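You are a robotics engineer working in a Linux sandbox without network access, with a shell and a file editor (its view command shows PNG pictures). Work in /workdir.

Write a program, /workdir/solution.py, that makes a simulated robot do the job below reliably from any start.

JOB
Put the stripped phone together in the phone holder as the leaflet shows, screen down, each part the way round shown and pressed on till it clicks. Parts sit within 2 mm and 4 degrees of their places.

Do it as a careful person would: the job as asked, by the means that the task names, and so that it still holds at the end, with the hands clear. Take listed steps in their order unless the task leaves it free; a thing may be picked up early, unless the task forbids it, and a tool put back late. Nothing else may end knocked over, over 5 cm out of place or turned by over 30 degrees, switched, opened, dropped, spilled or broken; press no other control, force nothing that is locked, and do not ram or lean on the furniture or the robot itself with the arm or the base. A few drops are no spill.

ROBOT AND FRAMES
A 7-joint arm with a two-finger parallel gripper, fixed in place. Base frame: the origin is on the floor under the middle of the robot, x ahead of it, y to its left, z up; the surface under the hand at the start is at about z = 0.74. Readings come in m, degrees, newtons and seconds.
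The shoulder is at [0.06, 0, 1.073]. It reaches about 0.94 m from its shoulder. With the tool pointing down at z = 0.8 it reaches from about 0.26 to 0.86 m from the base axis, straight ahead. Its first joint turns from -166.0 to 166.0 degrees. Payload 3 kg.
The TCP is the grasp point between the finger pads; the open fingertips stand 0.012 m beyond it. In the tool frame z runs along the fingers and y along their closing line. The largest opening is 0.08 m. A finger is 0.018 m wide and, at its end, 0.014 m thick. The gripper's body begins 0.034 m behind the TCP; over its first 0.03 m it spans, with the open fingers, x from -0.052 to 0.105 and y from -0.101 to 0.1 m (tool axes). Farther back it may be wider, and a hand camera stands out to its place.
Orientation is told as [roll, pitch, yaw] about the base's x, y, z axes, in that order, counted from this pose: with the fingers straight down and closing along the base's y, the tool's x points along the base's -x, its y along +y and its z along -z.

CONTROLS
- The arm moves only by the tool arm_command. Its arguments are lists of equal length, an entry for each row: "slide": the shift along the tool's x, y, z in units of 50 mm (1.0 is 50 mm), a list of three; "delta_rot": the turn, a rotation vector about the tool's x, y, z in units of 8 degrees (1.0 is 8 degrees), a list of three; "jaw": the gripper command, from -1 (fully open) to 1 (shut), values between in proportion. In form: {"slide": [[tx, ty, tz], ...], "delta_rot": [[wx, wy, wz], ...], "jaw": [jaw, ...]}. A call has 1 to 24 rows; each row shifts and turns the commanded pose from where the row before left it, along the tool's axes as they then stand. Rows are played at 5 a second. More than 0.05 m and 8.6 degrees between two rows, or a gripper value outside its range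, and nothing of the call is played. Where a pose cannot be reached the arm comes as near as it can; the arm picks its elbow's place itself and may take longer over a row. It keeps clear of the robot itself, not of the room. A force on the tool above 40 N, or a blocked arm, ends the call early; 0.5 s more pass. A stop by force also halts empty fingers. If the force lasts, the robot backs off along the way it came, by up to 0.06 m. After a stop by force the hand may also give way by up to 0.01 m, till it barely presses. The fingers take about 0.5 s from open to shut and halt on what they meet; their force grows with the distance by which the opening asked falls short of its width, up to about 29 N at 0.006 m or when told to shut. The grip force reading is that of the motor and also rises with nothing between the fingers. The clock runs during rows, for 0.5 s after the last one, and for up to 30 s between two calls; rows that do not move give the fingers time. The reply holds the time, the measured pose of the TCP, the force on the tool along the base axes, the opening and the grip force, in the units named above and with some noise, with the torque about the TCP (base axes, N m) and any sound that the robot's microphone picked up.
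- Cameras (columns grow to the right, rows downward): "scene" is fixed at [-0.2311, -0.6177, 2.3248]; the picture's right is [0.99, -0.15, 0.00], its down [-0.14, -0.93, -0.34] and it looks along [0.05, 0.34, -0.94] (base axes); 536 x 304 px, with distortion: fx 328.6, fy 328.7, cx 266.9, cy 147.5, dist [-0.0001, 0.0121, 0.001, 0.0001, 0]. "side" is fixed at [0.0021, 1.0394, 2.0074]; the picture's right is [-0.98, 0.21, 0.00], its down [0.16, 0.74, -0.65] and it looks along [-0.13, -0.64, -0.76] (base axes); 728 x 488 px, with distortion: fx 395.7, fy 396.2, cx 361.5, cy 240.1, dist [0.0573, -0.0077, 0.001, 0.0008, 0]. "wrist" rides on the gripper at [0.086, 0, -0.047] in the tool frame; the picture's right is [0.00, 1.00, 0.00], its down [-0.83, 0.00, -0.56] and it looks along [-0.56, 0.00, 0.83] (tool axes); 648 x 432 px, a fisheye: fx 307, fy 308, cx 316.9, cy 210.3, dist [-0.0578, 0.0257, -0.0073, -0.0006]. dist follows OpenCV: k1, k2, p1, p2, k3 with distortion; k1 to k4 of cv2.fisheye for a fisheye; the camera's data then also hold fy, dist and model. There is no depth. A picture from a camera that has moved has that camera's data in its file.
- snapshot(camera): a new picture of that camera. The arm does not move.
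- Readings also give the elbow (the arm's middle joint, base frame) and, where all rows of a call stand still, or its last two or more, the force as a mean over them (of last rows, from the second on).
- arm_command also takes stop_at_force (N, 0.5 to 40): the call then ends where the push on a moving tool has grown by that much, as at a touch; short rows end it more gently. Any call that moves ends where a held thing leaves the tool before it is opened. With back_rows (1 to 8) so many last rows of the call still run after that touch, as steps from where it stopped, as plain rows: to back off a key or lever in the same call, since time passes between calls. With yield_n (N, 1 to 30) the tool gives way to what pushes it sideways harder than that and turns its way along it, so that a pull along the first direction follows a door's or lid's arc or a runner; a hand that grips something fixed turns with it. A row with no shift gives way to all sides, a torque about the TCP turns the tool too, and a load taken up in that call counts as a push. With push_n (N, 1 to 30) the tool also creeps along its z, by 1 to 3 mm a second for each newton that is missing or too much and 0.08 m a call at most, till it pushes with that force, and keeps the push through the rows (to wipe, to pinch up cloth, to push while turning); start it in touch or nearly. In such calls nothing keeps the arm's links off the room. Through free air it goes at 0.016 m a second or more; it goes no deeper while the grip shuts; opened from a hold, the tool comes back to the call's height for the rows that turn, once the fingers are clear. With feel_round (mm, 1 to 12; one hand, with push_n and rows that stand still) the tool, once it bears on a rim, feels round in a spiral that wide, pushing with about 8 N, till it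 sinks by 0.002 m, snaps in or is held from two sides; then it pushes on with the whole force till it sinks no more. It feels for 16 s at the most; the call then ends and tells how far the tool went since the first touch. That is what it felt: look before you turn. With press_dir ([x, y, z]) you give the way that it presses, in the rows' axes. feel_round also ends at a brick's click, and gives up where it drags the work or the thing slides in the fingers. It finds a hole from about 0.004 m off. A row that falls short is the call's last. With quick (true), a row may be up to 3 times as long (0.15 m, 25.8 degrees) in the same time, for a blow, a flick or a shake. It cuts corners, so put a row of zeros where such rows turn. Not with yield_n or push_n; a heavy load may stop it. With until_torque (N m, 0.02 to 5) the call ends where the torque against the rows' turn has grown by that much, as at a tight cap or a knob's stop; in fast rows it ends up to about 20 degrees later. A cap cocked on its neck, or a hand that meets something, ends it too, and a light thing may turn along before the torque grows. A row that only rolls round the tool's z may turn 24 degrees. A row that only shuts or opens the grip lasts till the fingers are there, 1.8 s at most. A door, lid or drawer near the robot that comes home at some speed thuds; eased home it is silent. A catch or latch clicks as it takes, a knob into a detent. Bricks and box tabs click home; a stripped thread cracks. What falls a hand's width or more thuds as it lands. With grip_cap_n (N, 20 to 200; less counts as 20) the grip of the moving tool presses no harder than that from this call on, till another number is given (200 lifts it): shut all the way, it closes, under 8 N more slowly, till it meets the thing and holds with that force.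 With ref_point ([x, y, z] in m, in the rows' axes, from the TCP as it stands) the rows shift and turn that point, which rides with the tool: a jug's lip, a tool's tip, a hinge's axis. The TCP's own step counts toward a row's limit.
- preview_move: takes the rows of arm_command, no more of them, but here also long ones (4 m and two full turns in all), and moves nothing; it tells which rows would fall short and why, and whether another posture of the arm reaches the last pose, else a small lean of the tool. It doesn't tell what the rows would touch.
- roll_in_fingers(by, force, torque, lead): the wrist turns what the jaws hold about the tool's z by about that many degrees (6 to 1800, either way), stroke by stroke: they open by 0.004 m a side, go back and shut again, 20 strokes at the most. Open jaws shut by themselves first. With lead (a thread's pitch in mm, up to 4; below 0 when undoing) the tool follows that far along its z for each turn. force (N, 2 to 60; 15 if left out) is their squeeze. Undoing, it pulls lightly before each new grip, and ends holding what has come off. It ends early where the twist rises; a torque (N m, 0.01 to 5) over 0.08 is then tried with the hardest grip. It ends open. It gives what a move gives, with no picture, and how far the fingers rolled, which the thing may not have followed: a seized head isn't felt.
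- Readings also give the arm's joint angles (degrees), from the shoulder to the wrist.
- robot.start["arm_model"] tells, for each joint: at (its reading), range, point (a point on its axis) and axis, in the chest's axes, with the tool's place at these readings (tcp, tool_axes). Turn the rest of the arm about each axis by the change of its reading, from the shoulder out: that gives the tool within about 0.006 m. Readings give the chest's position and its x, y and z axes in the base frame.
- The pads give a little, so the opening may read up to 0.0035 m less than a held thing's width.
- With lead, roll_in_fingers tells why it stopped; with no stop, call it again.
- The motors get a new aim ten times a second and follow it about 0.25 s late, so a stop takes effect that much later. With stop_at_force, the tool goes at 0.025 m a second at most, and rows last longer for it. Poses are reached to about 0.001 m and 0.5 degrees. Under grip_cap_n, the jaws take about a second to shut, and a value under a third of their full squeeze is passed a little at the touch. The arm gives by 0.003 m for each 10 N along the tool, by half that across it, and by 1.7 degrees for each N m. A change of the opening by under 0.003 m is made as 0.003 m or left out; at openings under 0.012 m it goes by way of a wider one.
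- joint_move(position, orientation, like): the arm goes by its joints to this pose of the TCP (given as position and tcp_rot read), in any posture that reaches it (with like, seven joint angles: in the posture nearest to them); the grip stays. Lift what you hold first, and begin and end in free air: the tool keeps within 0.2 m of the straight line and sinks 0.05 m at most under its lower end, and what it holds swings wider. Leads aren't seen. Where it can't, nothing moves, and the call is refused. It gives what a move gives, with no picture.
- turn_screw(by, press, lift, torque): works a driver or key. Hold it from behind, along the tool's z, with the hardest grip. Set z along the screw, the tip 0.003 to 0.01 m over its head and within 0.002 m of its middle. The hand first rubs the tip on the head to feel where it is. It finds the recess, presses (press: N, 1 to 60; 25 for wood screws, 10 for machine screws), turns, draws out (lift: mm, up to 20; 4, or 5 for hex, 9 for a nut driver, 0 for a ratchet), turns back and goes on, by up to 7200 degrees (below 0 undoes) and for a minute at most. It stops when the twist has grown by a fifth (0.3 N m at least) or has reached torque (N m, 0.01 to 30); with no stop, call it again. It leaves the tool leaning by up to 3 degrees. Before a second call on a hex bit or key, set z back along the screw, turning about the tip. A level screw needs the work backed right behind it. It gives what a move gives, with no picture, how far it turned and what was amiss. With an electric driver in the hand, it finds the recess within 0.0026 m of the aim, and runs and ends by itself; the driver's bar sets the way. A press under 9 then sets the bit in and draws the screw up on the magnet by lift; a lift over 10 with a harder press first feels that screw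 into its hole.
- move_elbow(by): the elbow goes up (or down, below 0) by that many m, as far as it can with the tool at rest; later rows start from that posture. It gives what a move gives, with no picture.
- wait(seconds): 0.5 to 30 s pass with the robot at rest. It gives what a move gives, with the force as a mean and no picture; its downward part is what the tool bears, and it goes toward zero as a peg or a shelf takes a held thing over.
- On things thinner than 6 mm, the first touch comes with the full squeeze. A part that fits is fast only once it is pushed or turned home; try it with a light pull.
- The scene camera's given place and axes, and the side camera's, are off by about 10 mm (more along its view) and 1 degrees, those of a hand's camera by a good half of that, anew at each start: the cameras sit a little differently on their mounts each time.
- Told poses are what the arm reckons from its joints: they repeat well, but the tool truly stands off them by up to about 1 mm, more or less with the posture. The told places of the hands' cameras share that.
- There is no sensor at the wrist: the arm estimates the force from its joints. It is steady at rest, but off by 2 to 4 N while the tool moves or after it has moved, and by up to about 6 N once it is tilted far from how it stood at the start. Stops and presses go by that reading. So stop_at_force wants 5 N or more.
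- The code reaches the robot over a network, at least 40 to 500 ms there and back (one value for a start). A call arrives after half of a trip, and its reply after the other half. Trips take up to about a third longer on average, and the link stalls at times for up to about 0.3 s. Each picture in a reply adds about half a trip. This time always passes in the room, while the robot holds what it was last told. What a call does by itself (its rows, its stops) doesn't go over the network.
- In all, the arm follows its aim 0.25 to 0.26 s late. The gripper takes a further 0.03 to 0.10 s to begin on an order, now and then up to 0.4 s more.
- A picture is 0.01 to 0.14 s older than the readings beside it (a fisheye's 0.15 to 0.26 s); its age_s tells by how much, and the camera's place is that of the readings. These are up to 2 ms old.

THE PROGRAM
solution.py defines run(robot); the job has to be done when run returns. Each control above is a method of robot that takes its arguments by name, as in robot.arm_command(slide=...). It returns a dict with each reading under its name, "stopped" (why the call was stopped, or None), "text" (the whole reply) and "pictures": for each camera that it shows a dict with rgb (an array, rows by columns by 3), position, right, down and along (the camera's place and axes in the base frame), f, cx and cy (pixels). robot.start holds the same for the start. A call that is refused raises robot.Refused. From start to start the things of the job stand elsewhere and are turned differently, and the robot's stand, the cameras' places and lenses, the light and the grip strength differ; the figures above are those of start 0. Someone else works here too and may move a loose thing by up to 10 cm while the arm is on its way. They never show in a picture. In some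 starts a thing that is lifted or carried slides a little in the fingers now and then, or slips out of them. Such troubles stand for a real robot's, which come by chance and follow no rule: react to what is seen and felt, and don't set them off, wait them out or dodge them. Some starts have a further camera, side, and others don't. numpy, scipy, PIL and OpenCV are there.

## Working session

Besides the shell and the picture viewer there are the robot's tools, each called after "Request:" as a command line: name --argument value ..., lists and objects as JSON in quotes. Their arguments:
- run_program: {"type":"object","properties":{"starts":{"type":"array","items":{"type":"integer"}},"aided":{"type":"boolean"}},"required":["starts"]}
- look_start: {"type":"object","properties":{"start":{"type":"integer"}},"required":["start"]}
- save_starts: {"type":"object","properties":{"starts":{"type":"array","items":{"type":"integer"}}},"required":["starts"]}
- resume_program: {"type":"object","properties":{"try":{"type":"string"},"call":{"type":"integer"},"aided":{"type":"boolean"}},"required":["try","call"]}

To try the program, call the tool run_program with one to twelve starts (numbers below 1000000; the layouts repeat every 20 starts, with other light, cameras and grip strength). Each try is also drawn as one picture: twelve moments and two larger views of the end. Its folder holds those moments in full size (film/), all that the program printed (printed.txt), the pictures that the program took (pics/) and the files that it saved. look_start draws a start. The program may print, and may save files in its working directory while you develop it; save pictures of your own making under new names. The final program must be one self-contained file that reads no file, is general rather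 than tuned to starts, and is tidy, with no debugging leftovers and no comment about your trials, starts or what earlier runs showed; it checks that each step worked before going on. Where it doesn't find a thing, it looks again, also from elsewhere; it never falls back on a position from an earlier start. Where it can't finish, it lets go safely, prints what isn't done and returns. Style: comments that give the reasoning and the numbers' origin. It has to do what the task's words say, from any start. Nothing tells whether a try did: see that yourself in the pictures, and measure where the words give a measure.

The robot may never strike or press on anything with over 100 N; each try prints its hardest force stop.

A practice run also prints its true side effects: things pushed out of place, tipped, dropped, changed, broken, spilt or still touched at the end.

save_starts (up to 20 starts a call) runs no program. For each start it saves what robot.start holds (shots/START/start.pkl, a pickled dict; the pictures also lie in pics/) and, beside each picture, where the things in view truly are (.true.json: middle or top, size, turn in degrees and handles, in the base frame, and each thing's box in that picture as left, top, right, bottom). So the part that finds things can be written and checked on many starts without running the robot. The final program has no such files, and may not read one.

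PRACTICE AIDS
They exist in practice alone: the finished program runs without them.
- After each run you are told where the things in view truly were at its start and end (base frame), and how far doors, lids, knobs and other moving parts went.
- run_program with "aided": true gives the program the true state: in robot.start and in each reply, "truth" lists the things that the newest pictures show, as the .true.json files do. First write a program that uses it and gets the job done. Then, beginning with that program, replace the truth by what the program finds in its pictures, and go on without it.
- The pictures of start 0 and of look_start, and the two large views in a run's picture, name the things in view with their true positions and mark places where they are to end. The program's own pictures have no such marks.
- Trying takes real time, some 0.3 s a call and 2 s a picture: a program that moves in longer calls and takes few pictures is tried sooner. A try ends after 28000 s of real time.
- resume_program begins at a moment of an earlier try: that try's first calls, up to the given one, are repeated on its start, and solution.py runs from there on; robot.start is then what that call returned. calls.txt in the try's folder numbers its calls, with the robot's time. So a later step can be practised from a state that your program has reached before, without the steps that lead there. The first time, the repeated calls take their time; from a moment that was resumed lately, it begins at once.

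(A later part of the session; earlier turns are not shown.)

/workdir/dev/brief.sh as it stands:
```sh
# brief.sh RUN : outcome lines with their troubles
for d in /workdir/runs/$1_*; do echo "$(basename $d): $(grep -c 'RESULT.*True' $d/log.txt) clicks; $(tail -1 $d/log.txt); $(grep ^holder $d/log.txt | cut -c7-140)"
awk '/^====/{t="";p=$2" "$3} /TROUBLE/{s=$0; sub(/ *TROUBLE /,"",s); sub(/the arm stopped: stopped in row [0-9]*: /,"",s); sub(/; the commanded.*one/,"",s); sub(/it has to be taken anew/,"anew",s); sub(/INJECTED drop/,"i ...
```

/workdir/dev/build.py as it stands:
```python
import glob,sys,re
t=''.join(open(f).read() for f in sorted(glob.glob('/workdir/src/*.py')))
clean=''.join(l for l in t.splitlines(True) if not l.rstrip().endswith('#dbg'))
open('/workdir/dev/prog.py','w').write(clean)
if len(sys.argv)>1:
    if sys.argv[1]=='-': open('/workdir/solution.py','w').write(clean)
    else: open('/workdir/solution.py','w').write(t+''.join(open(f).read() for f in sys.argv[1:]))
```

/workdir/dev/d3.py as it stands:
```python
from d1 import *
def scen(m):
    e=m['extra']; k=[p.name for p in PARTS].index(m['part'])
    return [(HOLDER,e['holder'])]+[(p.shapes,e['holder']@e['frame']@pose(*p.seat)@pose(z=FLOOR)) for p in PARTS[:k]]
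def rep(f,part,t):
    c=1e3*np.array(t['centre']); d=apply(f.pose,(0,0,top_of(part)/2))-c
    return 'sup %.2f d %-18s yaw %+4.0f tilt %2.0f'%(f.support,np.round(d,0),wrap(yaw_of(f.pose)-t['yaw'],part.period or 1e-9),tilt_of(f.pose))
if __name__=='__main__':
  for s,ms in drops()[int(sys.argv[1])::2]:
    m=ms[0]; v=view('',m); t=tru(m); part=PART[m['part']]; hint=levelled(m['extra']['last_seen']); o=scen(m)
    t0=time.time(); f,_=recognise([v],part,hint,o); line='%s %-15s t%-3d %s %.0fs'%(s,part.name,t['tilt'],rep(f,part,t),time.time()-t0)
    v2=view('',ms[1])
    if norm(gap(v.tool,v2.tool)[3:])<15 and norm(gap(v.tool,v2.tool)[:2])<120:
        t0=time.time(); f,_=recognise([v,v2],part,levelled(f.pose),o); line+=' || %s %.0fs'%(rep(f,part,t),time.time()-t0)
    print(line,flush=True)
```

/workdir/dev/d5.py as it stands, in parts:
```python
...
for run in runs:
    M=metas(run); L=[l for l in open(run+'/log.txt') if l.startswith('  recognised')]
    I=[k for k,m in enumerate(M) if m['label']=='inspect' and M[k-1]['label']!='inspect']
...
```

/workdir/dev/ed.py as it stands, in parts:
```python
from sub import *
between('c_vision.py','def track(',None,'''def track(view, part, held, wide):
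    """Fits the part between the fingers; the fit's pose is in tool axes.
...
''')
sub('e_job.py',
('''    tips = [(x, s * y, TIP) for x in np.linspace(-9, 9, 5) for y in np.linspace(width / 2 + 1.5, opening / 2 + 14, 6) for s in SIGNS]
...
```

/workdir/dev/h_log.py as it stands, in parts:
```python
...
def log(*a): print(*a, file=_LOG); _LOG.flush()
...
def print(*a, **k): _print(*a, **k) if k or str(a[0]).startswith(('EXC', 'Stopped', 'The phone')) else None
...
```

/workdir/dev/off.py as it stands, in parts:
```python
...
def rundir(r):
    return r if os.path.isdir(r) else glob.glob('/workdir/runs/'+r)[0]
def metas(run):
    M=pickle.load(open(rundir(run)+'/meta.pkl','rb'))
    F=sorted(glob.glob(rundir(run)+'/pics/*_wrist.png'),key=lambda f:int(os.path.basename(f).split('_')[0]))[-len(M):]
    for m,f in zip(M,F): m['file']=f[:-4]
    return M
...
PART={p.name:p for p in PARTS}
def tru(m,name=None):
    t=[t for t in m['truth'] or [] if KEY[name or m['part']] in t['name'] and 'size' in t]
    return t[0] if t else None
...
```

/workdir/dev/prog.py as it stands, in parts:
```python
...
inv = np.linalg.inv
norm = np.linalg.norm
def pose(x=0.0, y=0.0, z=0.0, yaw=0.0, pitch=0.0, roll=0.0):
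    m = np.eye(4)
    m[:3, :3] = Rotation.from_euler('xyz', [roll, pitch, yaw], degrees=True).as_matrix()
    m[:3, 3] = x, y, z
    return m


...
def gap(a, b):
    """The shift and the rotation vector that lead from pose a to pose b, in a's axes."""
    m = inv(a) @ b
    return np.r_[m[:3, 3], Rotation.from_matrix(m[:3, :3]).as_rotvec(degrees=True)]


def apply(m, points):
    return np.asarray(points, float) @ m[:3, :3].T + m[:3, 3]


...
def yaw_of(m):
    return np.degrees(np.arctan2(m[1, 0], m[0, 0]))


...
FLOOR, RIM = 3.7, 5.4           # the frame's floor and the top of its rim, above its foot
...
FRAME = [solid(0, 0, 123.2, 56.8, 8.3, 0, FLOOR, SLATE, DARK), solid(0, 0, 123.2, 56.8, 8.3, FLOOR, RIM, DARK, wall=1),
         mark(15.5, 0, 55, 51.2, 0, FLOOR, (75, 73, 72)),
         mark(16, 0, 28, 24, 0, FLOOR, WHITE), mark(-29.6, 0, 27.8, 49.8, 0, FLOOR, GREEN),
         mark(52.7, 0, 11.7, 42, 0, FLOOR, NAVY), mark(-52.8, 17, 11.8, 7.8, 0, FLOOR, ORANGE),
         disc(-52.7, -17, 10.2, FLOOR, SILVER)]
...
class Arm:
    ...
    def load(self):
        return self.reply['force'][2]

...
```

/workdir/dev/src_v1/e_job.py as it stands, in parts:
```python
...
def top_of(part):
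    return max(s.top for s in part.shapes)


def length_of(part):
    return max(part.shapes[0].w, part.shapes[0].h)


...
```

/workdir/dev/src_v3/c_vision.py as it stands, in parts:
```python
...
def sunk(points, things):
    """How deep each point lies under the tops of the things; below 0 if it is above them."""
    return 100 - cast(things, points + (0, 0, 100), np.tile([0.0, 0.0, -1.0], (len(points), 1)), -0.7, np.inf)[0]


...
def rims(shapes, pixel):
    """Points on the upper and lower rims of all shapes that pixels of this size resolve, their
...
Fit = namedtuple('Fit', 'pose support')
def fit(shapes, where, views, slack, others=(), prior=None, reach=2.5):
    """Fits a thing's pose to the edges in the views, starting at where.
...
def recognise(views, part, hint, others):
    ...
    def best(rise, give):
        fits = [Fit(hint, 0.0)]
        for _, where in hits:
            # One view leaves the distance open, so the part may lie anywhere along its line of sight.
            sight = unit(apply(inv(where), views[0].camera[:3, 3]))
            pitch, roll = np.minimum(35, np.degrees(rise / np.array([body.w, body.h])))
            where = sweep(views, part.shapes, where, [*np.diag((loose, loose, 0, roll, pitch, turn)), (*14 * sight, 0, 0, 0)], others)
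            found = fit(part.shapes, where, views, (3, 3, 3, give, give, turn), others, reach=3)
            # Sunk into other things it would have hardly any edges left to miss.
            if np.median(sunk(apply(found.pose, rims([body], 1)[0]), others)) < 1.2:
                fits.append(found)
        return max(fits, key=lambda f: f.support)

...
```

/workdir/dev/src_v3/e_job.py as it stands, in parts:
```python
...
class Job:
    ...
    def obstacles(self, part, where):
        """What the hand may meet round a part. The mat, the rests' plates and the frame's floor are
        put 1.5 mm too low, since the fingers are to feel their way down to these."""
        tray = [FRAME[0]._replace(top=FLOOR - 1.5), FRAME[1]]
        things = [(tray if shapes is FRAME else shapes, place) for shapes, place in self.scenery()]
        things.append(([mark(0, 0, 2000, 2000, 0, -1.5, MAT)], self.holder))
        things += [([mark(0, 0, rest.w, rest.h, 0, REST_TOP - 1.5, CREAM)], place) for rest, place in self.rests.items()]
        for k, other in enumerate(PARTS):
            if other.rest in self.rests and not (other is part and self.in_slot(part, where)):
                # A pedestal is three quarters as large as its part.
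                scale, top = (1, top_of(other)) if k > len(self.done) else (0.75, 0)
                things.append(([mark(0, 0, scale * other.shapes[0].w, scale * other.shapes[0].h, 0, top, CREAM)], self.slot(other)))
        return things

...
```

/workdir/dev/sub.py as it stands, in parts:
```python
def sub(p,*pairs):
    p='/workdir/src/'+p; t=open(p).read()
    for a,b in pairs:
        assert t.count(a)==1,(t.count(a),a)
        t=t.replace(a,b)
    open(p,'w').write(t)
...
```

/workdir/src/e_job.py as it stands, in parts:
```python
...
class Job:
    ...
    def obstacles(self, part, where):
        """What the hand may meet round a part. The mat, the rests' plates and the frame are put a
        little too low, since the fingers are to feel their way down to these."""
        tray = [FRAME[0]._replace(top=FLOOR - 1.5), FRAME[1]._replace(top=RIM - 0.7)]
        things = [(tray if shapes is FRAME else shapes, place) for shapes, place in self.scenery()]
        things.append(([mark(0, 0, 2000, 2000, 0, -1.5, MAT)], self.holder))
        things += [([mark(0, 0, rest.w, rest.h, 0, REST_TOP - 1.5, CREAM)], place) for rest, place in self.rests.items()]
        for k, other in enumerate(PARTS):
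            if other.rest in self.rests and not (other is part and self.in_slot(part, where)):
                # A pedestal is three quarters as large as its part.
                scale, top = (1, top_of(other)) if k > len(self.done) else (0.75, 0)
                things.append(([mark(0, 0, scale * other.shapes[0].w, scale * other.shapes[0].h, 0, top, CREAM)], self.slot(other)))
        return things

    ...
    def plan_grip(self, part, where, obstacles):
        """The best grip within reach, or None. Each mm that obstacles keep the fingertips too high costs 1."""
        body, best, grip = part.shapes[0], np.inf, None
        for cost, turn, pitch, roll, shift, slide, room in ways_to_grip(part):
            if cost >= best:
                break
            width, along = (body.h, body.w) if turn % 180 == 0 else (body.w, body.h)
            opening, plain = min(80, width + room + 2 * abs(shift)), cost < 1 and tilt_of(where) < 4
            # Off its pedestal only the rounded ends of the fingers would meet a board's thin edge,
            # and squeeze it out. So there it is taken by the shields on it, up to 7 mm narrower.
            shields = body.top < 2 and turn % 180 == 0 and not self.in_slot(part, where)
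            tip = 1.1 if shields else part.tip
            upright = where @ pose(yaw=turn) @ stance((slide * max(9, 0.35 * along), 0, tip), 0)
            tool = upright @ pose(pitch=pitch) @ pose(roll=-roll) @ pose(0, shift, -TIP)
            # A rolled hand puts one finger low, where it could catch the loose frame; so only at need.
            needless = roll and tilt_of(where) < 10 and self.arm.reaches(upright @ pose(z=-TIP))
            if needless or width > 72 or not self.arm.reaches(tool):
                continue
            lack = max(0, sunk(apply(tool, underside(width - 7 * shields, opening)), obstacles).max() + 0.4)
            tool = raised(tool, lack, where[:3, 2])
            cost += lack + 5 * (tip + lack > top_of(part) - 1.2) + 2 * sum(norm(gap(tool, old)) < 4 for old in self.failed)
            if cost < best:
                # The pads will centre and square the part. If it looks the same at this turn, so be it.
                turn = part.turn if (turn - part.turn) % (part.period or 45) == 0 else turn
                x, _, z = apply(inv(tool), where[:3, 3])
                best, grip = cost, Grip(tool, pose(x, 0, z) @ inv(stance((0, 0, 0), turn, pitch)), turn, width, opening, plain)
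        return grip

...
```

```bash
cd /workdir/dev && python - <<'E'
from off import *
o=pickle.load(open('/tmp/d5_0.pkl','rb'))+pickle.load(open('/tmp/d5_1.pkl','rb'))
for x in o:
    if not x[1] and x[3]>0.58:
        M=metas('/workdir/runs/'+x[4]); I=[m for k,m in enumerate(M) if m['label']=='inspect' and M[k-1]['label']!='inspect']
        L=[l for l in open('/workdir/runs/'+x[4]+'/log.txt')]; R=[k for k,l in enumerate(L) if l.startswith('  recognised')]
        j=[m['n'] for m in I].index(x[5]); m=I[j]; t=tru(m)
        print(x[0],x[4],x[5],L[R[j]].strip()[11:],'|',L[R[j]+1].strip()[:30],'| truth',t and (np.round(apply(inv(m['extra']['holder']),1e3*np.array(t['centre']))),round(t['yaw']-yaw_of(m['extra']['holder'])),t['tilt']))
E
```

```text
earpiece 032_start129 161 ('[-262.8 -126.1 11.4 | -16.2 -0.0 0.0]', '0.87') 1.81 | grip 90 [-0.0 -0.0 -0.2 | 90.0 | truth (array([-260., -126.,   10.]), -16, 0)
loudspeaker 032_start129 541 ('[3.9 2.2 14.9 | 179.1 -16.0 1.8]', '0.59') 1.17 | again [3.7 2.0 14.2 | -179.8 - | truth (array([-95.,  21.,  -0.]), 176, 180)
loudspeaker 032_start131 620 ('[8.5 2.3 14.7 | -179.2 14.2 2.8]', '0.59') 1.14 | again [8.6 2.4 14.6 | -179.2 1 | truth (array([ 8., 41., 13.]), 29, 47)
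loudspeaker 032_start133 706 ('[4.8 2.5 15.3 | -179.6 -3.5 1.2]', '0.59') 1.14 | again [4.9 2.6 15.2 | 180.0 -3 | truth (array([ 45., -82.,   3.]), 208, 180)
headphone module 033_start140 100 ('[-248.4 -127.9 14.8 | 91.7 -1.9 -38.6]', '0.55') 1.14 | doubted | truth (array([-209., -126.,   13.]), 2, 0)
loudspeaker 032_start132 791 ('[5.5 3.0 14.5 | -178.9 -6.5 -0.6]', '0.70') 1.25 | again [4.9 2.5 14.4 | -179.1 - | truth (array([-109.,   17.,    2.]), 203, 180)
loudspeaker 032_start132 863 ('[5.6 2.7 14.8 | -178.6 -5.6 -1.2]', '0.75') 1.33 | again [5.5 2.9 14.9 | -177.8 - | truth (array([-109.,   17.,    2.]), 203, 180)
loudspeaker 032_start132 894 ('[26.5 2.3 14.3 | -179.4 17.1 -0.4]', '0.70') 1.24 | again [26.8 2.1 14.0 | -179.5  | truth (array([-109.,   17.,    2.]), 203, 180)
headphone module 032_start134 113 ('[-261.9 -147.3 14.8 | 82.3 -2.2 -40.8]', '0.71') 1.43 | doubted | truth (array([-223., -153.,   12.]), -8, 0)
```

```bash
cd /workdir && for d in runs/02[7-9]_* runs/03*; do [ -f $d/log.txt ] && awk -v d=$(basename $d) '/^====/{p=$2" "$3; n=0; h=0} /^  gripped/{n++} /in hand/{ih=$0} /TROUBLE/{ if(n==1 && !h && $0!~/INJ/){t=$0; sub(/the arm stopped: stopped/,"",t); sub(/; the comm.*one/,"",t); print d,p,t}; h=1}' $d/log.txt; done | cut -c1-130; ls -d runs/02[7-9]_* runs/03* | wc -l
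```

```text
028_start12 headphone module   TROUBLE it is not in its seat 126
028_start12 coin motor   TROUBLE it has to be taken another way 316
028_start12 charging board   TROUBLE  in row 4: the held thing left the tool 479
028_start18 inner cover   TROUBLE  in row 3: the held thing left the tool 338
028_start8 frame 18   TROUBLE it has slid in the fingers 37
028_start9 headphone module   TROUBLE it has to be taken another way 84
028_start9 earpiece 152   TROUBLE it has slid in the fingers 187
028_start9 back shell   TROUBLE  in row 1: the held thing left the tool 548
029_start4 earpiece 195   TROUBLE it has not gone home 246
029_start4 main board   TROUBLE it has not gone home 1562
029_start4 battery 2736   TROUBLE it has not gone home 2788
029_start5 earpiece 275   TROUBLE it has not gone home 332
029_start5 back shell   TROUBLE it has not gone home 1551
029_start6 frame 29   TROUBLE it has not gone home 74
030_start100 frame 29   TROUBLE it has slid in the fingers 48
030_start100 headphone module   TROUBLE it has to be taken anew 148
030_start102 frame 29   TROUBLE it has slid in the fingers 50
030_start102 inner cover   TROUBLE  in row 1: the held thing left the tool 390
030_start113 headphone module   TROUBLE it has to be taken anew 108
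030_start113 inner cover   TROUBLE it has to be taken anew 396
030_start113 loudspeaker 467   TROUBLE it has to be taken anew 489
030_start114 headphone module   TROUBLE it has to be taken anew 95
030_start114 main board   TROUBLE  in row 5: the held thing left the tool 262
030_start114 inner cover   TROUBLE  in row 9: the held thing left the tool 413
030_start117 inner cover   TROUBLE it has to be taken anew 353
030_start117 loudspeaker 416   TROUBLE it has to be taken anew 433
030_start18 earpiece 126   TROUBLE it has slid in the fingers 143
030_start8 camera 246   TROUBLE it has slid in the fingers 267
030_start8 loudspeaker 427   TROUBLE it has slid in the fingers 444
030_start9 headphone module   TROUBLE it has to be taken anew 90
031_start125 camera 421   TROUBLE it has not gone home 476
031_start127 headphone module   TROUBLE it has to be taken anew 169
032_start130 headphone module   TROUBLE it has to be taken anew 182
032_start130 camera 413   TROUBLE it has slid in the fingers 436
032_start133 inner cover   TROUBLE it has to be taken anew 443
032_start133 loudspeaker 591   TROUBLE it has to be taken anew 612
032_start137 inner cover   TROUBLE it has to be taken anew 544
032_start137 loudspeaker 609   TROUBLE it has to be taken anew 622
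033_start140 camera 352   TROUBLE  in row 2: the held thing left the tool 371
033_start142 headphone module   TROUBLE it has to be taken anew 106
033_start148 camera 412   TROUBLE it has slid in the fingers 442
55
```

```bash
cd /workdir/dev && python - <<'E'
from sub import *
sub('e_job.py',
("""        \"\"\"What the hand may meet round a part. The mat, the rests' plates and the frame are put a
        little too low, since the fingers are to feel their way down to these.\"\"\"
        tray = [FRAME[0]._replace(top=FLOOR - 1.5), FRAME[1]._replace(top=RIM - 0.7)]
""","""        \"\"\"What the hand may meet round a part. The mat, the rests' plates and the frame's floor are
        put 1.5 mm too low, since the fingers are to feel their way down to these. Its rim is put a
        little high: a finger that bears on it tips the loose frame, and the other then catches it.\"\"\"
        tray = [FRAME[0]._replace(top=FLOOR - 1.5), FRAME[1]._replace(top=RIM + 0.3)]
"""),
("""            cost += lack + 5 * (tip + lack > top_of(part) - 1.2) + 2 * sum(norm(gap(tool, old)) < 4 for old in self.failed)
""","""            shallow = lack > 0.8 if shields else tip + lack > top_of(part) - 1.2       # under 1.2 mm of it is held
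            cost += lack + 5 * shallow + 2 * sum(norm(gap(tool, old)) < 4 for old in self.failed)
"""))
sub('c_vision.py',
("""            if np.median(sunk(apply(found.pose, rims([body], 1)[0]), others)) < 1.2:
                fits.append(found)
""","""            if np.median(sunk(apply(found.pose, rims([body._replace(low=0)], 1)[0]), others)) < 1.2:
                # The arm's errors shift each view by up to 1 mm, so each judges the fit by itself.
                supports = [fit(part.shapes, found.pose, [view], (0.5, 0.5, 0, 0, 0, 0), others).support for view in views]
                fits.append(Fit(found.pose, np.mean(supports)))
"""))
E
cd .. && python dev/build.py && cat > dev/d6.py <<'E'
# effect of the buried test with the foot on true sightings
from off import *
from d3 import scen
import re
for run in sorted(glob.glob('/workdir/runs/03[123]_*')):
    M=metas(run); L=[l for l in open(run+'/log.txt') if l.startswith('  recognised')]
    I=[k for k,m in enumerate(M) if m['label']=='inspect' and M[k-1]['label']!='inspect']
    if len(I)!=len(L): continue
    for k,l in zip(I,L):
        m=M[k]; part=PART[m['part']]; x=[float(a) for a in re.findall(r'-?\d+\.\d+',l)]
        if len(x)<7 or x[6]<0.5 or np.hypot(x[0],x[1])>140+length_of(part): continue
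        w=m['extra']['holder']@pose(*x[:6]); t=tru(m)
        ok=t is not None and norm(apply(w,(0,0,top_of(part)/2))-1e3*np.array(t['centre']))<5 and t['tilt']<60
        s=np.median(sunk(apply(w,rims([part.shapes[0]._replace(low=0)],1)[0]),scen(m)))
        if (ok and s>0.3) or not ok: print(os.path.basename(run),part.name,ok,x[:3],x[6],'%.1f'%s)
E
cd dev && python d6.py
```

```text
031_start122 loudspeaker False [7.3, 2.7, 14.8] 0.66 2.5
031_start123 loudspeaker False [11.9, -21.8, 12.8] 0.56 0.5
031_start123 loudspeaker False [12.2, -15.5, 29.7] 0.51 -11.7
031_start125 camera False [-148.6, 7.9, 9.6] 0.52 -inf
031_start126 charging board True [36.6, 0.4, 19.4] 0.67 0.5
032_start129 loudspeaker False [3.9, 2.2, 14.9] 0.59 3.0
032_start129 loudspeaker False [8.3, 2.1, 15.2] 0.53 2.8
032_start131 loudspeaker False [8.5, 2.3, 14.7] 0.59 3.2
032_start132 loudspeaker False [5.5, 3.0, 14.5] 0.7 1.1
032_start132 loudspeaker False [6.2, 2.8, 14.8] 0.55 -0.2
032_start132 loudspeaker False [5.6, 2.7, 14.8] 0.75 0.9
032_start132 loudspeaker False [26.5, 2.3, 14.3] 0.7 2.8
032_start132 loudspeaker False [3.3, 1.6, 19.9] 0.56 -3.0
032_start132 loudspeaker False [6.7, 2.1, 17.0] 0.59 -0.7
032_start133 loudspeaker False [24.2, 2.6, 15.2] 0.58 3.2
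032_start133 loudspeaker False [4.8, 2.5, 15.3] 0.59 3.1
032_start133 loudspeaker False [6.3, 2.2, 14.8] 0.65 3.6
032_start133 loudspeaker False [26.3, 1.9, 14.3] 0.64 3.5
```

```bash
cd /workdir && python dev/build.py dev/h_log.py
```

```text
(no output)
```

Request:
run_program --starts '[150,151,152,153,154,155,156,157,158,159,166,160]' --aided true

```text
start 150: the program ran to its end; ended at 951 s after 553 calls; force stops 0; side effects: none; picture: runs/034_start150/film.png
truly, at the start (base frame, m): phone frame middle [0.644, 0.143, 0.754], turned -32.0 degrees; coin motor middle [0.301, 0.541, 0.753], turned -60.0 degrees; grilled earpiece middle [0.322, 0.505, 0.753], turned -60.0 degrees; headphone module middle [0.343, 0.468, 0.753], turned -60.0 degrees; phone main board middle [0.381, 0.567, 0.753], turned -60.0 degrees; square camera middle [0.364, 0.432, 0.754], turned -60.0 degrees; narrow charging board middle [0.424, 0.493, 0.753], turned -60.0 degrees; inner cover middle [0.463, 0.608, 0.753], turned -60.0 degrees; long loudspeaker middle [0.503, 0.539, 0.754], turned -60.0 degrees; flat battery middle [0.692, 0.221, 0.754], turned -32.0 degrees; phone back shell middle [0.741, 0.299, 0.755], turned -32.0 degrees; charging lead middle [0.19, 0.593, 0.742]; small plug middle [0.295, 0.628, 0.744], turned -45.0 degrees; large plug middle [0.226, 0.699, 0.744], turned -45.0 degrees; charging lead middle [0.077, 0.706, 0.742]; small parts rest middle [0.412, 0.533, 0.748], turned -60.0 degrees
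truly, at the end (base frame, m): phone frame middle [0.575, 0.384, 0.76], turned -45.0 degrees; phone main board middle [0.554, 0.405, 0.762], turned -46.0 degrees; square camera middle [0.55, 0.41, 0.765], turned -46.0 degrees; narrow charging board middle [0.613, 0.347, 0.763], turned -44.0 degrees; inner cover middle [0.549, 0.411, 0.765], turned -44.0 degrees; long loudspeaker middle [0.613, 0.346, 0.764], turned -45.0 degrees; flat battery middle [0.586, 0.373, 0.763], turned -45.0 degrees; phone back shell middle [0.575, 0.384, 0.764], turned -45.0 degrees; large parts rest middle [0.692, 0.221, 0.749], turned -32.0 degrees; small parts rest middle [0.412, 0.533, 0.748], turned -60.0 degrees; phone leaflet middle [0.85, 0.524, 0.873], turned -58.0 degrees; small plug middle [0.295, 0.628, 0.744], turned -45.0 degrees; worn thumb stick middle [0.914, 0.144, 0.753], turned -45.0 degrees; blue phone middle [0.365, 0.761, 0.769], turned -45.0 degrees
The phone is put together.

start 151: the program ran to its end; ended at 871 s after 515 calls; force stops 0; side effects: none; picture: runs/034_start151/film.png
truly, at the start (base frame, m): phone frame middle [0.456, 0.183, 0.754], turned -44.0 degrees; coin motor middle [0.122, 0.486, 0.753], turned -32.0 degrees; grilled earpiece middle [0.158, 0.463, 0.753], turned -32.0 degrees; headphone module middle [0.193, 0.441, 0.753], turned -32.0 degrees; phone main board middle [0.181, 0.546, 0.753], turned -32.0 degrees; square camera middle [0.229, 0.419, 0.754], turned -32.0 degrees; narrow charging board middle [0.253, 0.501, 0.753], turned -32.0 degrees; inner cover middle [0.233, 0.621, 0.753], turned -32.0 degrees; long loudspeaker middle [0.302, 0.579, 0.754], turned -32.0 degrees; flat battery middle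 [0.52, 0.249, 0.754], turned -44.0 degrees; phone back shell middle [0.584, 0.316, 0.755], turned -44.0 degrees; small parts rest middle [0.224, 0.53, 0.748], turned -32.0 degrees; charging lead middle [-0.022, 0.593, 0.742]; small plug middle [0.083, 0.628, 0.744], turned -45.0 degrees
truly, at the end (base frame, m): phone frame middle [0.363, 0.384, 0.76], turned -45.0 degrees; phone main board middle [0.342, 0.405, 0.762], turned -45.0 degrees; square camera middle [0.337, 0.41, 0.765], turned -46.0 degrees; narrow charging board middle [0.4, 0.347, 0.763], turned -47.0 degrees; inner cover middle [0.336, 0.411, 0.765], turned -45.0 degrees; long loudspeaker middle [0.401, 0.347, 0.764], turned -45.0 degrees; flat battery middle [0.374, 0.373, 0.763], turned -45.0 degrees; phone back shell middle [0.363, 0.384, 0.764], turned -45.0 degrees; small parts rest middle [0.225, 0.53, 0.748], turned -32.0 degrees; large parts rest middle [0.52, 0.249, 0.749], turned -44.0 degrees; phone leaflet middle [0.601, 0.545, 0.873], turned -44.0 degrees; small plug middle [0.083, 0.628, 0.744], turned -45.0 degrees; worn thumb stick middle [0.702, 0.144, 0.753], turned -45.0 degrees; blue phone middle [0.153, 0.761, 0.769], turned -45.0 degrees
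The phone is put together.

start 152: the program ran to its end; ended at 844 s after 507 calls; force stops 0; side effects: none; picture: runs/034_start152/film.png
truly, at the start (base frame, m): phone frame middle [0.602, 0.16, 0.754], turned -23.0 degrees; coin motor middle [0.19, 0.46, 0.753], turned -37.0 degrees; grilled earpiece middle [0.224, 0.435, 0.753], turned -37.0 degrees; headphone module middle [0.257, 0.409, 0.753], turned -37.0 degrees; phone main board middle [0.254, 0.514, 0.753], turned -37.0 degrees; square camera middle [0.29, 0.384, 0.754], turned -37.0 degrees; narrow charging board middle [0.322, 0.463, 0.753], turned -37.0 degrees; inner cover middle [0.314, 0.584, 0.753], turned -37.0 degrees; long loudspeaker middle [0.378, 0.536, 0.754], turned -37.0 degrees; flat battery middle [0.638, 0.244, 0.754], turned -23.0 degrees; phone back shell middle [0.675, 0.329, 0.755], turned -23.0 degrees; small parts rest middle [0.296, 0.495, 0.748], turned -37.0 degrees; large parts rest middle [0.638, 0.244, 0.749], turned -23.0 degrees
truly, at the end (base frame, m): phone frame middle [0.504, 0.384, 0.76], turned -45.0 degrees; phone main board middle [0.483, 0.406, 0.762], turned -45.0 degrees; square camera middle [0.479, 0.41, 0.765], turned -45.0 degrees; narrow charging board middle [0.542, 0.347, 0.763], turned -45.0 degrees; inner cover middle [0.478, 0.411, 0.765], turned -45.0 degrees; long loudspeaker middle [0.542, 0.347, 0.764], turned -45.0 degrees; flat battery middle [0.515, 0.373, 0.763], turned -45.0 degrees; phone back shell middle [0.504, 0.384, 0.764], turned -45.0 degrees; large parts rest middle [0.638, 0.244, 0.749], turned -23.0 degrees; phone leaflet middle [0.732, 0.546, 0.873], turned -45.0 degrees; small parts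 rest middle [0.296, 0.495, 0.748], turned -37.0 degrees; small plug middle [0.224, 0.628, 0.744], turned -45.0 degrees; worn thumb stick middle [0.844, 0.144, 0.753], turned -45.0 degrees; blue phone middle [0.294, 0.761, 0.769], turned -45.0 degrees
The phone is put together.

start 153: the program ran to its end; ended at 1408 s after 722 calls; force stops 0; side effects: none; picture: runs/034_start153/film.png
truly, at the start (base frame, m): phone frame middle [0.493, 0.348, 0.754], turned -68.0 degrees; phone main board middle [0.254, 0.748, 0.753], turned -48.0 degrees; square camera middle [0.266, 0.613, 0.754], turned -48.0 degrees; narrow charging board middle [0.311, 0.685, 0.753], turned -48.0 degrees; inner cover middle [0.326, 0.806, 0.753], turned -48.0 degrees; long loudspeaker middle [0.38, 0.747, 0.754], turned -48.0 degrees; flat battery middle [0.579, 0.383, 0.754], turned -68.0 degrees; phone back shell middle [0.664, 0.417, 0.755], turned -68.0 degrees; large parts rest middle [0.579, 0.383, 0.749], turned -68.0 degrees
truly, at the end (base frame, m): phone frame middle [0.469, 0.561, 0.76], turned -45.0 degrees; phone main board middle [0.448, 0.582, 0.762], turned -44.0 degrees; square camera middle [0.443, 0.587, 0.765], turned -45.0 degrees; narrow charging board middle [0.506, 0.524, 0.763], turned -45.0 degrees; inner cover middle [0.442, 0.588, 0.765], turned -45.0 degrees; long loudspeaker middle [0.506, 0.524, 0.764], turned -45.0 degrees; flat battery middle [0.48, 0.55, 0.763], turned -45.0 degrees; phone back shell middle [0.469, 0.561, 0.764], turned -45.0 degrees; large parts rest middle [0.579, 0.383, 0.749], turned -68.0 degrees; small parts rest middle [0.292, 0.721, 0.748], turned -48.0 degrees; phone leaflet middle [0.716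, 0.743, 0.873], turned -41.0 degrees; small plug middle [0.189, 0.805, 0.744], turned -45.0 degrees; worn thumb stick middle [0.808, 0.32, 0.753], turned -45.0 degrees; blue phone middle [0.259, 0.938, 0.769], turned -45.0 degrees
The phone is put together.

start 154: the program ran to its end; ended at 880 s after 522 calls; force stops 0; side effects: none; picture: runs/034_start154/film.png
truly, at the start (base frame, m): phone frame middle [0.632, 0.117, 0.754], turned -39.0 degrees; coin motor middle [0.223, 0.466, 0.753], turned -53.0 degrees; grilled earpiece middle [0.248, 0.432, 0.753], turned -53.0 degrees; headphone module middle [0.274, 0.399, 0.753], turned -53.0 degrees; phone main board middle [0.299, 0.501, 0.753], turned -53.0 degrees; square camera middle [0.299, 0.365, 0.754], turned -53.0 degrees; narrow charging board middle [0.351, 0.433, 0.753], turned -53.0 degrees; inner cover middle [0.375, 0.553, 0.753], turned -53.0 degrees; long loudspeaker middle [0.424, 0.489, 0.754], turned -53.0 degrees; flat battery middle [0.69, 0.188, 0.754], turned -39.0 degrees; phone back shell middle [0.749, 0.259, 0.755], turned -39.0 degrees; small parts rest middle [0.334, 0.471, 0.748], turned -53.0 degrees; large parts rest middle [0.69, 0.188, 0.749], turned -39.0 degrees
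truly, at the end (base frame, m): phone frame middle [0.54, 0.349, 0.76], turned -45.0 degrees; phone main board middle [0.518, 0.37, 0.762], turned -45.0 degrees; square camera middle [0.514, 0.375, 0.765], turned -45.0 degrees; narrow charging board middle [0.577, 0.312, 0.763], turned -44.0 degrees; inner cover middle [0.513, 0.376, 0.765], turned -45.0 degrees; long loudspeaker middle [0.577, 0.312, 0.764], turned -44.0 degrees; flat battery middle [0.551, 0.338, 0.763], turned -45.0 degrees; phone back shell middle [0.54, 0.349, 0.764], turned -45.0 degrees; large parts rest middle [0.69, 0.188, 0.749], turned -39.0 degrees; small parts rest middle [0.334, 0.471, 0.748], turned -53.0 degrees; phone leaflet middle [0.788, 0.514, 0.873], turned -57.0 degrees; small plug middle [0.26, 0.592, 0.744], turned -45.0 degrees; worn thumb stick middle [0.879, 0.109, 0.753], turned -45.0 degrees; blue phone middle [0.329, 0.726, 0.769], turned -45.0 degrees
The phone is put together.

start 155: the program ran to its end; ended at 962 s after 584 calls; force stops 0; side effects: none; picture: runs/034_start155/film.png
truly, at the start (base frame, m): phone frame middle [0.392, 0.213, 0.754], turned -63.0 degrees; coin motor middle [0.089, 0.563, 0.753], turned -50.0 degrees; grilled earpiece middle [0.116, 0.531, 0.753], turned -50.0 degrees; headphone module middle [0.143, 0.499, 0.753], turned -50.0 degrees; phone main board middle [0.163, 0.603, 0.753], turned -50.0 degrees; square camera middle [0.17, 0.467, 0.754], turned -50.0 degrees; narrow charging board middle [0.218, 0.538, 0.753], turned -50.0 degrees; inner cover middle [0.236, 0.658, 0.753], turned -50.0 degrees; long loudspeaker middle [0.288, 0.597, 0.754], turned -50.0 degrees; flat battery middle [0.474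, 0.255, 0.754], turned -63.0 degrees; phone back shell middle [0.556, 0.297, 0.755], turned -63.0 degrees; small parts rest middle [0.199, 0.575, 0.748], turned -50.0 degrees; large parts rest middle [0.474, 0.255, 0.749], turned -63.0 degrees; phone leaflet middle [0.537, 0.606, 0.873], turned -44.0 degrees; small plug middle [0.048, 0.663, 0.744], turned -45.0 degrees
truly, at the end (base frame, m): phone frame middle [0.327, 0.42, 0.76], turned -45.0 degrees; phone main board middle [0.306, 0.441, 0.762], turned -44.0 degrees; square camera middle [0.302, 0.445, 0.765], turned -46.0 degrees; narrow charging board middle [0.365, 0.383, 0.763], turned -45.0 degrees; inner cover middle [0.301, 0.446, 0.765], turned -44.0 degrees; long loudspeaker middle [0.365, 0.382, 0.764], turned -46.0 degrees; flat battery middle [0.338, 0.409, 0.763], turned -45.0 degrees; phone back shell middle [0.327, 0.42, 0.764], turned -45.0 degrees; small parts rest middle [0.199, 0.575, 0.748], turned -50.0 degrees; large parts rest middle [0.474, 0.255, 0.749], turned -63.0 degrees; phone leaflet middle [0.537, 0.606, 0.873], turned -44.0 degrees; small plug middle [0.048, 0.663, 0.744], turned -45.0 degrees; worn thumb stick middle [0.667, 0.179, 0.753], turned -45.0 degrees; blue phone middle [0.117, 0.796, 0.769], turned -45.0 degrees
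The phone is put together.

start 156: the program ran to its end; ended at 996 s after 589 calls; force stops 0; side effects: none; picture: runs/034_start156/film.png
truly, at the start (base frame, m): phone frame middle [0.523, 0.208, 0.754], turned -40.0 degrees; coin motor middle [0.169, 0.602, 0.753], turned -53.0 degrees; grilled earpiece middle [0.194, 0.568, 0.753], turned -53.0 degrees; headphone module middle [0.219, 0.535, 0.753], turned -53.0 degrees; phone main board middle [0.245, 0.637, 0.753], turned -53.0 degrees; square camera middle [0.245, 0.501, 0.754], turned -53.0 degrees; narrow charging board middle [0.296, 0.569, 0.753], turned -53.0 degrees; inner cover middle [0.321, 0.688, 0.753], turned -53.0 degrees; long loudspeaker middle [0.37, 0.624, 0.754], turned -53.0 degrees; flat battery middle [0.582, 0.279, 0.754], turned -40.0 degrees; phone back shell middle [0.642, 0.349, 0.755], turned -40.0 degrees; small parts rest middle [0.28, 0.607, 0.748], turned -53.0 degrees; small plug middle [0.154, 0.699, 0.744], turned -45.0 degrees; large parts rest middle [0.582, 0.279, 0.749], turned -40.0 degrees; phone leaflet middle [0.67, 0.652, 0.873], turned -33.0 degrees; charging lead middle [0.048, 0.664, 0.742]
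truly, at the end (base frame, m): phone frame middle [0.433, 0.455, 0.76], turned -45.0 degrees; phone main board middle [0.412, 0.476, 0.762], turned -45.0 degrees; square camera middle [0.408, 0.481, 0.765], turned -46.0 degrees; narrow charging board middle [0.471, 0.418, 0.763], turned -45.0 degrees; inner cover middle [0.407, 0.482, 0.765], turned -45.0 degrees; long loudspeaker middle [0.471, 0.418, 0.764], turned -45.0 degrees; flat battery middle [0.444, 0.444, 0.763], turned -45.0 degrees; phone back shell middle [0.433, 0.455, 0.764], turned -45.0 degrees; small parts rest middle [0.28, 0.607, 0.748], turned -53.0 degrees; large parts rest middle [0.582, 0.279, 0.749], turned -40.0 degrees; phone leaflet middle [0.67, 0.652, 0.873], turned -33.0 degrees; small plug middle [0.154, 0.699, 0.744], turned -45.0 degrees; worn thumb stick middle [0.773, 0.215, 0.753], turned -45.0 degrees; blue phone middle [0.223, 0.832, 0.769], turned -45.0 degrees
The phone is put together.

start 157: the program ran to its end; ended at 1159 s after 611 calls; force stops 0; side effects: none; picture: runs/034_start157/film.png
truly, at the start (base frame, m): phone frame middle [0.488, 0.357, 0.754], turned -71.0 degrees; coin motor middle [0.193, 0.703, 0.753], turned -46.0 degrees; grilled earpiece middle [0.223, 0.673, 0.753], turned -46.0 degrees; headphone module middle [0.252, 0.643, 0.753], turned -46.0 degrees; phone main board middle [0.264, 0.748, 0.753], turned -46.0 degrees; square camera middle [0.281, 0.613, 0.754], turned -46.0 degrees; narrow charging board middle [0.324, 0.687, 0.753], turned -46.0 degrees; inner cover middle [0.333, 0.809, 0.753], turned -46.0 degrees; long loudspeaker middle [0.39, 0.751, 0.754], turned -46.0 degrees; flat battery middle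 [0.575, 0.387, 0.754], turned -71.0 degrees; phone back shell middle [0.662, 0.418, 0.755], turned -71.0 degrees
truly, at the end (base frame, m): phone frame middle [0.469, 0.561, 0.76], turned -45.0 degrees; phone main board middle [0.448, 0.582, 0.762], turned -45.0 degrees; square camera middle [0.443, 0.587, 0.765], turned -45.0 degrees; narrow charging board middle [0.506, 0.524, 0.763], turned -45.0 degrees; inner cover middle [0.442, 0.588, 0.765], turned -45.0 degrees; long loudspeaker middle [0.506, 0.524, 0.764], turned -45.0 degrees; flat battery middle [0.48, 0.55, 0.763], turned -45.0 degrees; phone back shell middle [0.469, 0.561, 0.764], turned -45.0 degrees; large parts rest middle [0.575, 0.387, 0.749], turned -71.0 degrees; small parts rest middle [0.303, 0.722, 0.748], turned -46.0 degrees; phone leaflet middle [0.661, 0.764, 0.873], turned -50.0 degrees; small plug middle [0.189, 0.805, 0.744], turned -45.0 degrees; worn thumb stick middle [0.808, 0.321, 0.753], turned -45.0 degrees; blue phone middle [0.258, 0.938, 0.769], turned -45.0 degrees
The phone is put together.

start 158: the program ran to its end; ended at 836 s after 503 calls; force stops 0; side effects: none; picture: runs/034_start158/film.png
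truly, at the start (base frame, m): phone frame middle [0.607, 0.298, 0.754], turned -45.0 degrees; coin motor middle [0.205, 0.576, 0.753], turned -39.0 degrees; headphone module middle [0.27, 0.524, 0.753], turned -39.0 degrees; phone main board middle [0.27, 0.629, 0.753], turned -39.0 degrees; square camera middle [0.303, 0.497, 0.754], turned -39.0 degrees; narrow charging board middle [0.336, 0.576, 0.753], turned -39.0 degrees; inner cover middle [0.331, 0.698, 0.753], turned -39.0 degrees; long loudspeaker middle [0.394, 0.647, 0.754], turned -39.0 degrees; flat battery middle [0.671, 0.363, 0.754], turned -45.0 degrees; phone back shell middle [0.736, 0.429, 0.755], turned -45.0 degrees
truly, at the end (base frame, m): phone frame middle [0.504, 0.526, 0.76], turned -45.0 degrees; phone main board middle [0.483, 0.547, 0.762], turned -45.0 degrees; square camera middle [0.479, 0.551, 0.765], turned -46.0 degrees; narrow charging board middle [0.542, 0.488, 0.763], turned -45.0 degrees; inner cover middle [0.478, 0.552, 0.765], turned -45.0 degrees; long loudspeaker middle [0.542, 0.488, 0.764], turned -45.0 degrees; flat battery middle [0.515, 0.515, 0.763], turned -45.0 degrees; phone back shell middle [0.504, 0.526, 0.764], turned -45.0 degrees; small parts rest middle [0.311, 0.609, 0.748], turned -39.0 degrees; large parts rest middle [0.671, 0.363, 0.749], turned -45.0 degrees; phone leaflet middle [0.646, 0.798, 0.873], turned -60.0 degrees; small plug middle [0.225, 0.769, 0.744], turned -45.0 degrees; worn thumb stick middle [0.844, 0.285, 0.753], turned -45.0 degrees; blue phone middle [0.294, 0.902, 0.769], turned -45.0 degrees
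The phone is put together.

start 159: the program ran to its end; ended at 922 s after 566 calls; force stops 0; side effects: none; picture: runs/034_start159/film.png
truly, at the start (base frame, m): phone frame middle [0.612, 0.197, 0.754], turned -37.0 degrees; coin motor middle [0.292, 0.561, 0.753], turned -56.0 degrees; grilled earpiece middle [0.315, 0.526, 0.753], turned -56.0 degrees; headphone module middle [0.338, 0.491, 0.753], turned -56.0 degrees; phone main board middle [0.37, 0.592, 0.753], turned -56.0 degrees; square camera middle [0.361, 0.457, 0.754], turned -56.0 degrees; narrow charging board middle [0.417, 0.521, 0.753], turned -56.0 degrees; inner cover middle [0.449, 0.639, 0.753], turned -56.0 degrees; long loudspeaker middle [0.494, 0.572, 0.754], turned -56.0 degrees; flat battery middle [0.667, 0.271, 0.754], turned -37.0 degrees; phone back shell middle [0.721, 0.345, 0.755], turned -37.0 degrees; charging lead middle [0.154, 0.628, 0.742]; small parts rest middle [0.403, 0.56, 0.748], turned -56.0 degrees; small plug middle [0.26, 0.663, 0.744], turned -45.0 degrees
truly, at the end (base frame, m): phone frame middle [0.54, 0.42, 0.76], turned -45.0 degrees; phone main board middle [0.518, 0.441, 0.762], turned -45.0 degrees; square camera middle [0.514, 0.445, 0.764], turned -46.0 degrees; narrow charging board middle [0.577, 0.383, 0.763], turned -44.0 degrees; inner cover middle [0.513, 0.446, 0.765], turned -45.0 degrees; long loudspeaker middle [0.577, 0.382, 0.764], turned -45.0 degrees; flat battery middle [0.551, 0.409, 0.763], turned -45.0 degrees; phone back shell middle [0.54, 0.42, 0.764], turned -45.0 degrees; large parts rest middle [0.667, 0.271, 0.749], turned -37.0 degrees; small parts rest middle [0.403, 0.56, 0.748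], turned -56.0 degrees; phone leaflet middle [0.703, 0.69, 0.873], turned -57.0 degrees; small plug middle [0.26, 0.663, 0.744], turned -45.0 degrees; worn thumb stick middle [0.879, 0.179, 0.753], turned -45.0 degrees; blue phone middle [0.329, 0.796, 0.769], turned -45.0 degrees
The phone is put together.

start 166: the program ran to its end; ended at 843 s after 485 calls; force stops 0; side effects: none; picture: runs/034_start166/film.png
truly, at the start (base frame, m): phone frame middle [0.458, 0.148, 0.754], turned -45.0 degrees; coin motor middle [0.16, 0.5, 0.753], turned -52.0 degrees; grilled earpiece middle [0.186, 0.467, 0.753], turned -52.0 degrees; headphone module middle [0.212, 0.434, 0.753], turned -52.0 degrees; phone main board middle [0.236, 0.536, 0.753], turned -52.0 degrees; square camera middle [0.238, 0.401, 0.754], turned -52.0 degrees; narrow charging board middle [0.288, 0.47, 0.753], turned -52.0 degrees; inner cover middle [0.311, 0.59, 0.753], turned -52.0 degrees; long loudspeaker middle [0.361, 0.526, 0.754], turned -52.0 degrees; flat battery middle [0.523, 0.213, 0.754], turned -45.0 degrees; phone back shell middle [0.588, 0.278, 0.755], turned -45.0 degrees; small parts rest middle [0.271, 0.507, 0.748], turned -52.0 degrees; phone leaflet middle [0.577, 0.648, 0.873], turned -38.0 degrees; small plug middle [0.154, 0.628, 0.744], turned -45.0 degrees; blue phone middle [0.223, 0.761, 0.769], turned -45.0 degrees; large parts rest middle [0.523, 0.213, 0.749], turned -45.0 degrees
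truly, at the end (base frame, m): phone frame middle [0.434, 0.384, 0.76], turned -45.0 degrees; phone main board middle [0.413, 0.405, 0.762], turned -45.0 degrees; square camera middle [0.408, 0.41, 0.765], turned -46.0 degrees; narrow charging board middle [0.471, 0.347, 0.763], turned -45.0 degrees; inner cover middle [0.407, 0.411, 0.765], turned -45.0 degrees; long loudspeaker middle [0.471, 0.347, 0.764], turned -45.0 degrees; flat battery middle [0.445, 0.373, 0.763], turned -45.0 degrees; phone back shell middle [0.434, 0.384, 0.764], turned -45.0 degrees; large parts rest middle [0.523, 0.213, 0.749], turned -45.0 degrees; small parts rest middle [0.271, 0.507, 0.748], turned -52.0 degrees; phone leaflet middle [0.577, 0.648, 0.873], turned -38.0 degrees; small plug middle [0.154, 0.628, 0.744], turned -45.0 degrees; worn thumb stick middle [0.773, 0.144, 0.753], turned -45.0 degrees; blue phone middle [0.223, 0.761, 0.769], turned -45.0 degrees
The phone is put together.

start 160: the program ran to its end; ended at 993 s after 497 calls; force stops 0; side effects: none; picture: runs/034_start160/film.png
truly, at the start (base frame, m): phone frame middle [0.456, -0.368, 0.754], turned -65.0 degrees; coin motor middle [0.449, 0.208, 0.753], turned -88.0 degrees; grilled earpiece middle [0.451, 0.166, 0.753], turned -88.0 degrees; headphone module middle [0.452, 0.124, 0.753], turned -88.0 degrees; phone main board middle [0.532, 0.193, 0.753], turned -88.0 degrees; square camera middle [0.454, 0.082, 0.754], turned -88.0 degrees; narrow charging board middle [0.535, 0.108, 0.753], turned -88.0 degrees; inner cover middle [0.624, 0.191, 0.753], turned -88.0 degrees; long loudspeaker middle [0.627, 0.111, 0.754], turned -88.0 degrees; flat battery middle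 [0.539, -0.329, 0.754], turned -65.0 degrees; phone back shell middle [0.622, -0.29, 0.755], turned -65.0 degrees; small parts rest middle [0.543, 0.148, 0.748], turned -88.0 degrees; large parts rest middle [0.539, -0.329, 0.749], turned -65.0 degrees; small plug middle [0.553, 0.285, 0.744], turned -90.0 degrees
truly, at the end (base frame, m): phone frame middle [0.578, -0.085, 0.76], turned -90.0 degrees; phone main board middle [0.578, -0.055, 0.762], turned -89.0 degrees; square camera middle [0.578, -0.049, 0.765], turned -91.0 degrees; narrow charging board middle [0.578, -0.138, 0.763], turned -90.0 degrees; inner cover middle [0.578, -0.048, 0.765], turned -90.0 degrees; long loudspeaker middle [0.578, -0.138, 0.764], turned -90.0 degrees; flat battery middle [0.578, -0.101, 0.763], turned -90.0 degrees; phone back shell middle [0.578, -0.085, 0.764], turned -90.0 degrees; phone leaflet middle [0.849, -0.094, 0.873], turned -93.0 degrees; small parts rest middle [0.543, 0.148, 0.748], turned -88.0 degrees; large parts rest middle [0.539, -0.329, 0.749], turned -65.0 degrees; small plug middle [0.553, 0.285, 0.744], turned -90.0 degrees; worn thumb stick middle [0.648, -0.495, 0.753], turned -90.0 degrees; blue phone middle [0.696, 0.33, 0.769], turned -90.0 degrees
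The phone is put together.
```

```bash
cd /workdir && bash dev/brief.sh 034 1 | cut -c1-260 | sed 's/\[.*//' ; grep -h 'RESULT' runs/034*/log.txt | awk '{k=$2; v=$(NF-1); if(!(k in mx)||v>mx[k])mx[k]=v; if(!(k in mn)||v<mn[k])mn[k]=v; n[k]++; if($NF=="False")f[k]++} END{for(k in mx)print k,n[k],mn[k],mx[k],f[k]+0}'
```

```text
034_start150: 10 clicks; calls 553 time 916;  
  earpiece 149 | it has slid in the fingers 168
034_start151: 10 clicks; calls 515 time 898;  
034_start152: 10 clicks; calls 507 time 867;  
  main board | the held thing left the tool 224
034_start153: 10 clicks; calls 722 time 1169;  
  main board | the held thing left the tool 239 | anew 272
  inner cover | anew 441
  loudspeaker 507 | anew 523
  back shell | it has slid in the fingers 652
034_start154: 10 clicks; calls 522 time 856;  
034_start155: 10 clicks; calls 584 time 964;  
  coin motor | it has slid in the fingers 203
  camera 301 | it has slid in the fingers 319
034_start156: 10 clicks; calls 589 time 934;  
  camera 263 | it has slid in the fingers 282
034_start157: 10 clicks; calls 611 time 1014;  
  inner cover | anew 356
  loudspeaker 428 | anew 450
034_start158: 10 clicks; calls 503 time 829;  
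034_start159: 10 clicks; calls 566 time 935;  
  camera 265 | it has slid in the fingers 282
034_start160: 10 clicks; calls 497 time 895;  
034_start166: 10 clicks; calls 485 time 836;  
battery 12 -0.3 0.4 0
inner 12 -0.1 0.4 0
camera 12 -0.3 0.3 0
coin 12 -0.4 0.2 0
loudspeaker 12 -0.2 0.2 0
earpiece 12 -0.1 0.3 0
back 12 -0.2 0.3 0
main 12 -0.6 0.2 0
charging 12 -0.5 0.1 0
frame 12 -0.4 -0.0 12
headphone 12 -0.6 0.2 0
```

```bash
cd /workdir && for s in 150 152 153 155 156 159; do grep -B7 -A1 'TROUBLE.*\(slid\|left the tool\)' runs/034_start$s/log.txt | grep -v 'descent\|grip \|recogn\|inspect' | sed 's/the arm stopped: //; s/; the comm.*one//' | cut -c1-140 | sed 's/  */ /g'; done
```

```text
 gripped 6.9 of 8.1, 26 N, load -0
 truth grilled earpiece [322, 505, 753] (-60.0, 1)
 in hand [ 0.01 -0. -0.52] [-2.66 -0.74 0.01] 0.90
 truth grilled earpiece [537, 421, 782] (-45.0, 1)
 watch [ 0.07 -0.02 1.03] [-0.84 -0.35 0.01] 0.59 opening 6.9
 TROUBLE it has slid in the fingers 168
 lay aside [-0.0 -105.0 0.0 | 0.0 0.0 0.0]
 gripped 52.2 of 53.0, 18 N, load 1
 in hand [ 0.3 -0.04 -0.36] [-0.39 0.07 -0.07] 0.72
 #224 arm_command: stopped in row 2: the held thing left the tool
 TROUBLE stopped in row 2: the held thing left the tool 224
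 truth phone main board [253, 516, 753] (-37.0, 0)
 gripped 52.1 of 53.0, 18 N, load 2
 truth phone main board [254, 748, 753] (-48.0, 1)
 in hand [-0.09 -0.09 -0.56] [0.96 0.65 0.01] 0.69
 #239 arm_command: stopped in row 12: the held thing left the tool
 TROUBLE stopped in row 12: the held thing left the tool 239
 truth coin motor [419, 587, 763] (-45.0, 0)
--
 gripped 59.1 of 59.9, 18 N, load -0
 in hand [0.01 0.03 0.06] [-0.05 0.12 -0.02] 0.87
 truth phone back shell [469, 561, 781] (-45.0, 0)
 watch [-0.01 0. 3.38] [ 0.06 0.12 -0.08] 0.86 opening 59.1
 TROUBLE it has slid in the fingers 652
 lay aside [-0.0 -105.0 0.0 | 0.0 0.0 0.0]
 gripped 9.9 of 11.0, 20 N, load 1
 in hand [0.02 0.11 0.02] [ 0.27 0.56 -0. ] 0.94
 truth coin motor [278, 445, 781] (-26.0, 1)
 watch [0.12 0. 1.83] [ 1.11 0.08 -0. ] 0.97 opening 9.5
 TROUBLE it has slid in the fingers 203
 lay aside [-0.0 -105.0 0.0 | 0.0 0.0 0.0]
--
 gripped 9.9 of 11.1, 18 N, load -1
 truth square camera [170, 467, 754] (-50.0, 2)
 in hand [-0.09 0.13 -0.4 ] [-1.77 -3.28 -0.03] 0.73
 truth square camera [301, 445, 786] (-46.0, 2)
 watch [-0. -0.06 -0.03] [-0.26 0.2 -0.03] 0.38 opening 9.9
 TROUBLE it has slid in the fingers 319
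 lay aside [0.0 -105.0 0.0 | 0.0 0.0 0.0]
 gripped 9.7 of 11.1, 21 N, load -2
 truth square camera [245, 501, 754] (-54.0, 1)
 in hand [-0.1 -0.17 -0.69] [-0.92 -2.48 -0.01] 0.59
 truth square camera [407, 481, 786] (-46.0, 1)
 watch [-0.08 0.3 -1.2 ] [-0.18 0.63 0. ] 0.62 opening 9.7
 TROUBLE it has slid in the fingers 282
 lay aside [-0.0 -105.0 0.0 | -0.0 0.0 0.0]
 gripped 9.9 of 11.1, 19 N, load 1
 truth square camera [361, 457, 755] (-56.0, 1)
 in hand [-0.07 0.13 -1.24] [ 0.87 -1.5 0.01] 0.61
 truth square camera [514, 445, 787] (-45.0, 1)
 watch [-0.04 -0.31 -1.43] [-7.53 1.09 -0.11] 0.39 opening 9.9
 TROUBLE it has slid in the fingers 282
 lay aside [0.0 -105.0 0.0 | 0.0 0.0 0.0]
```

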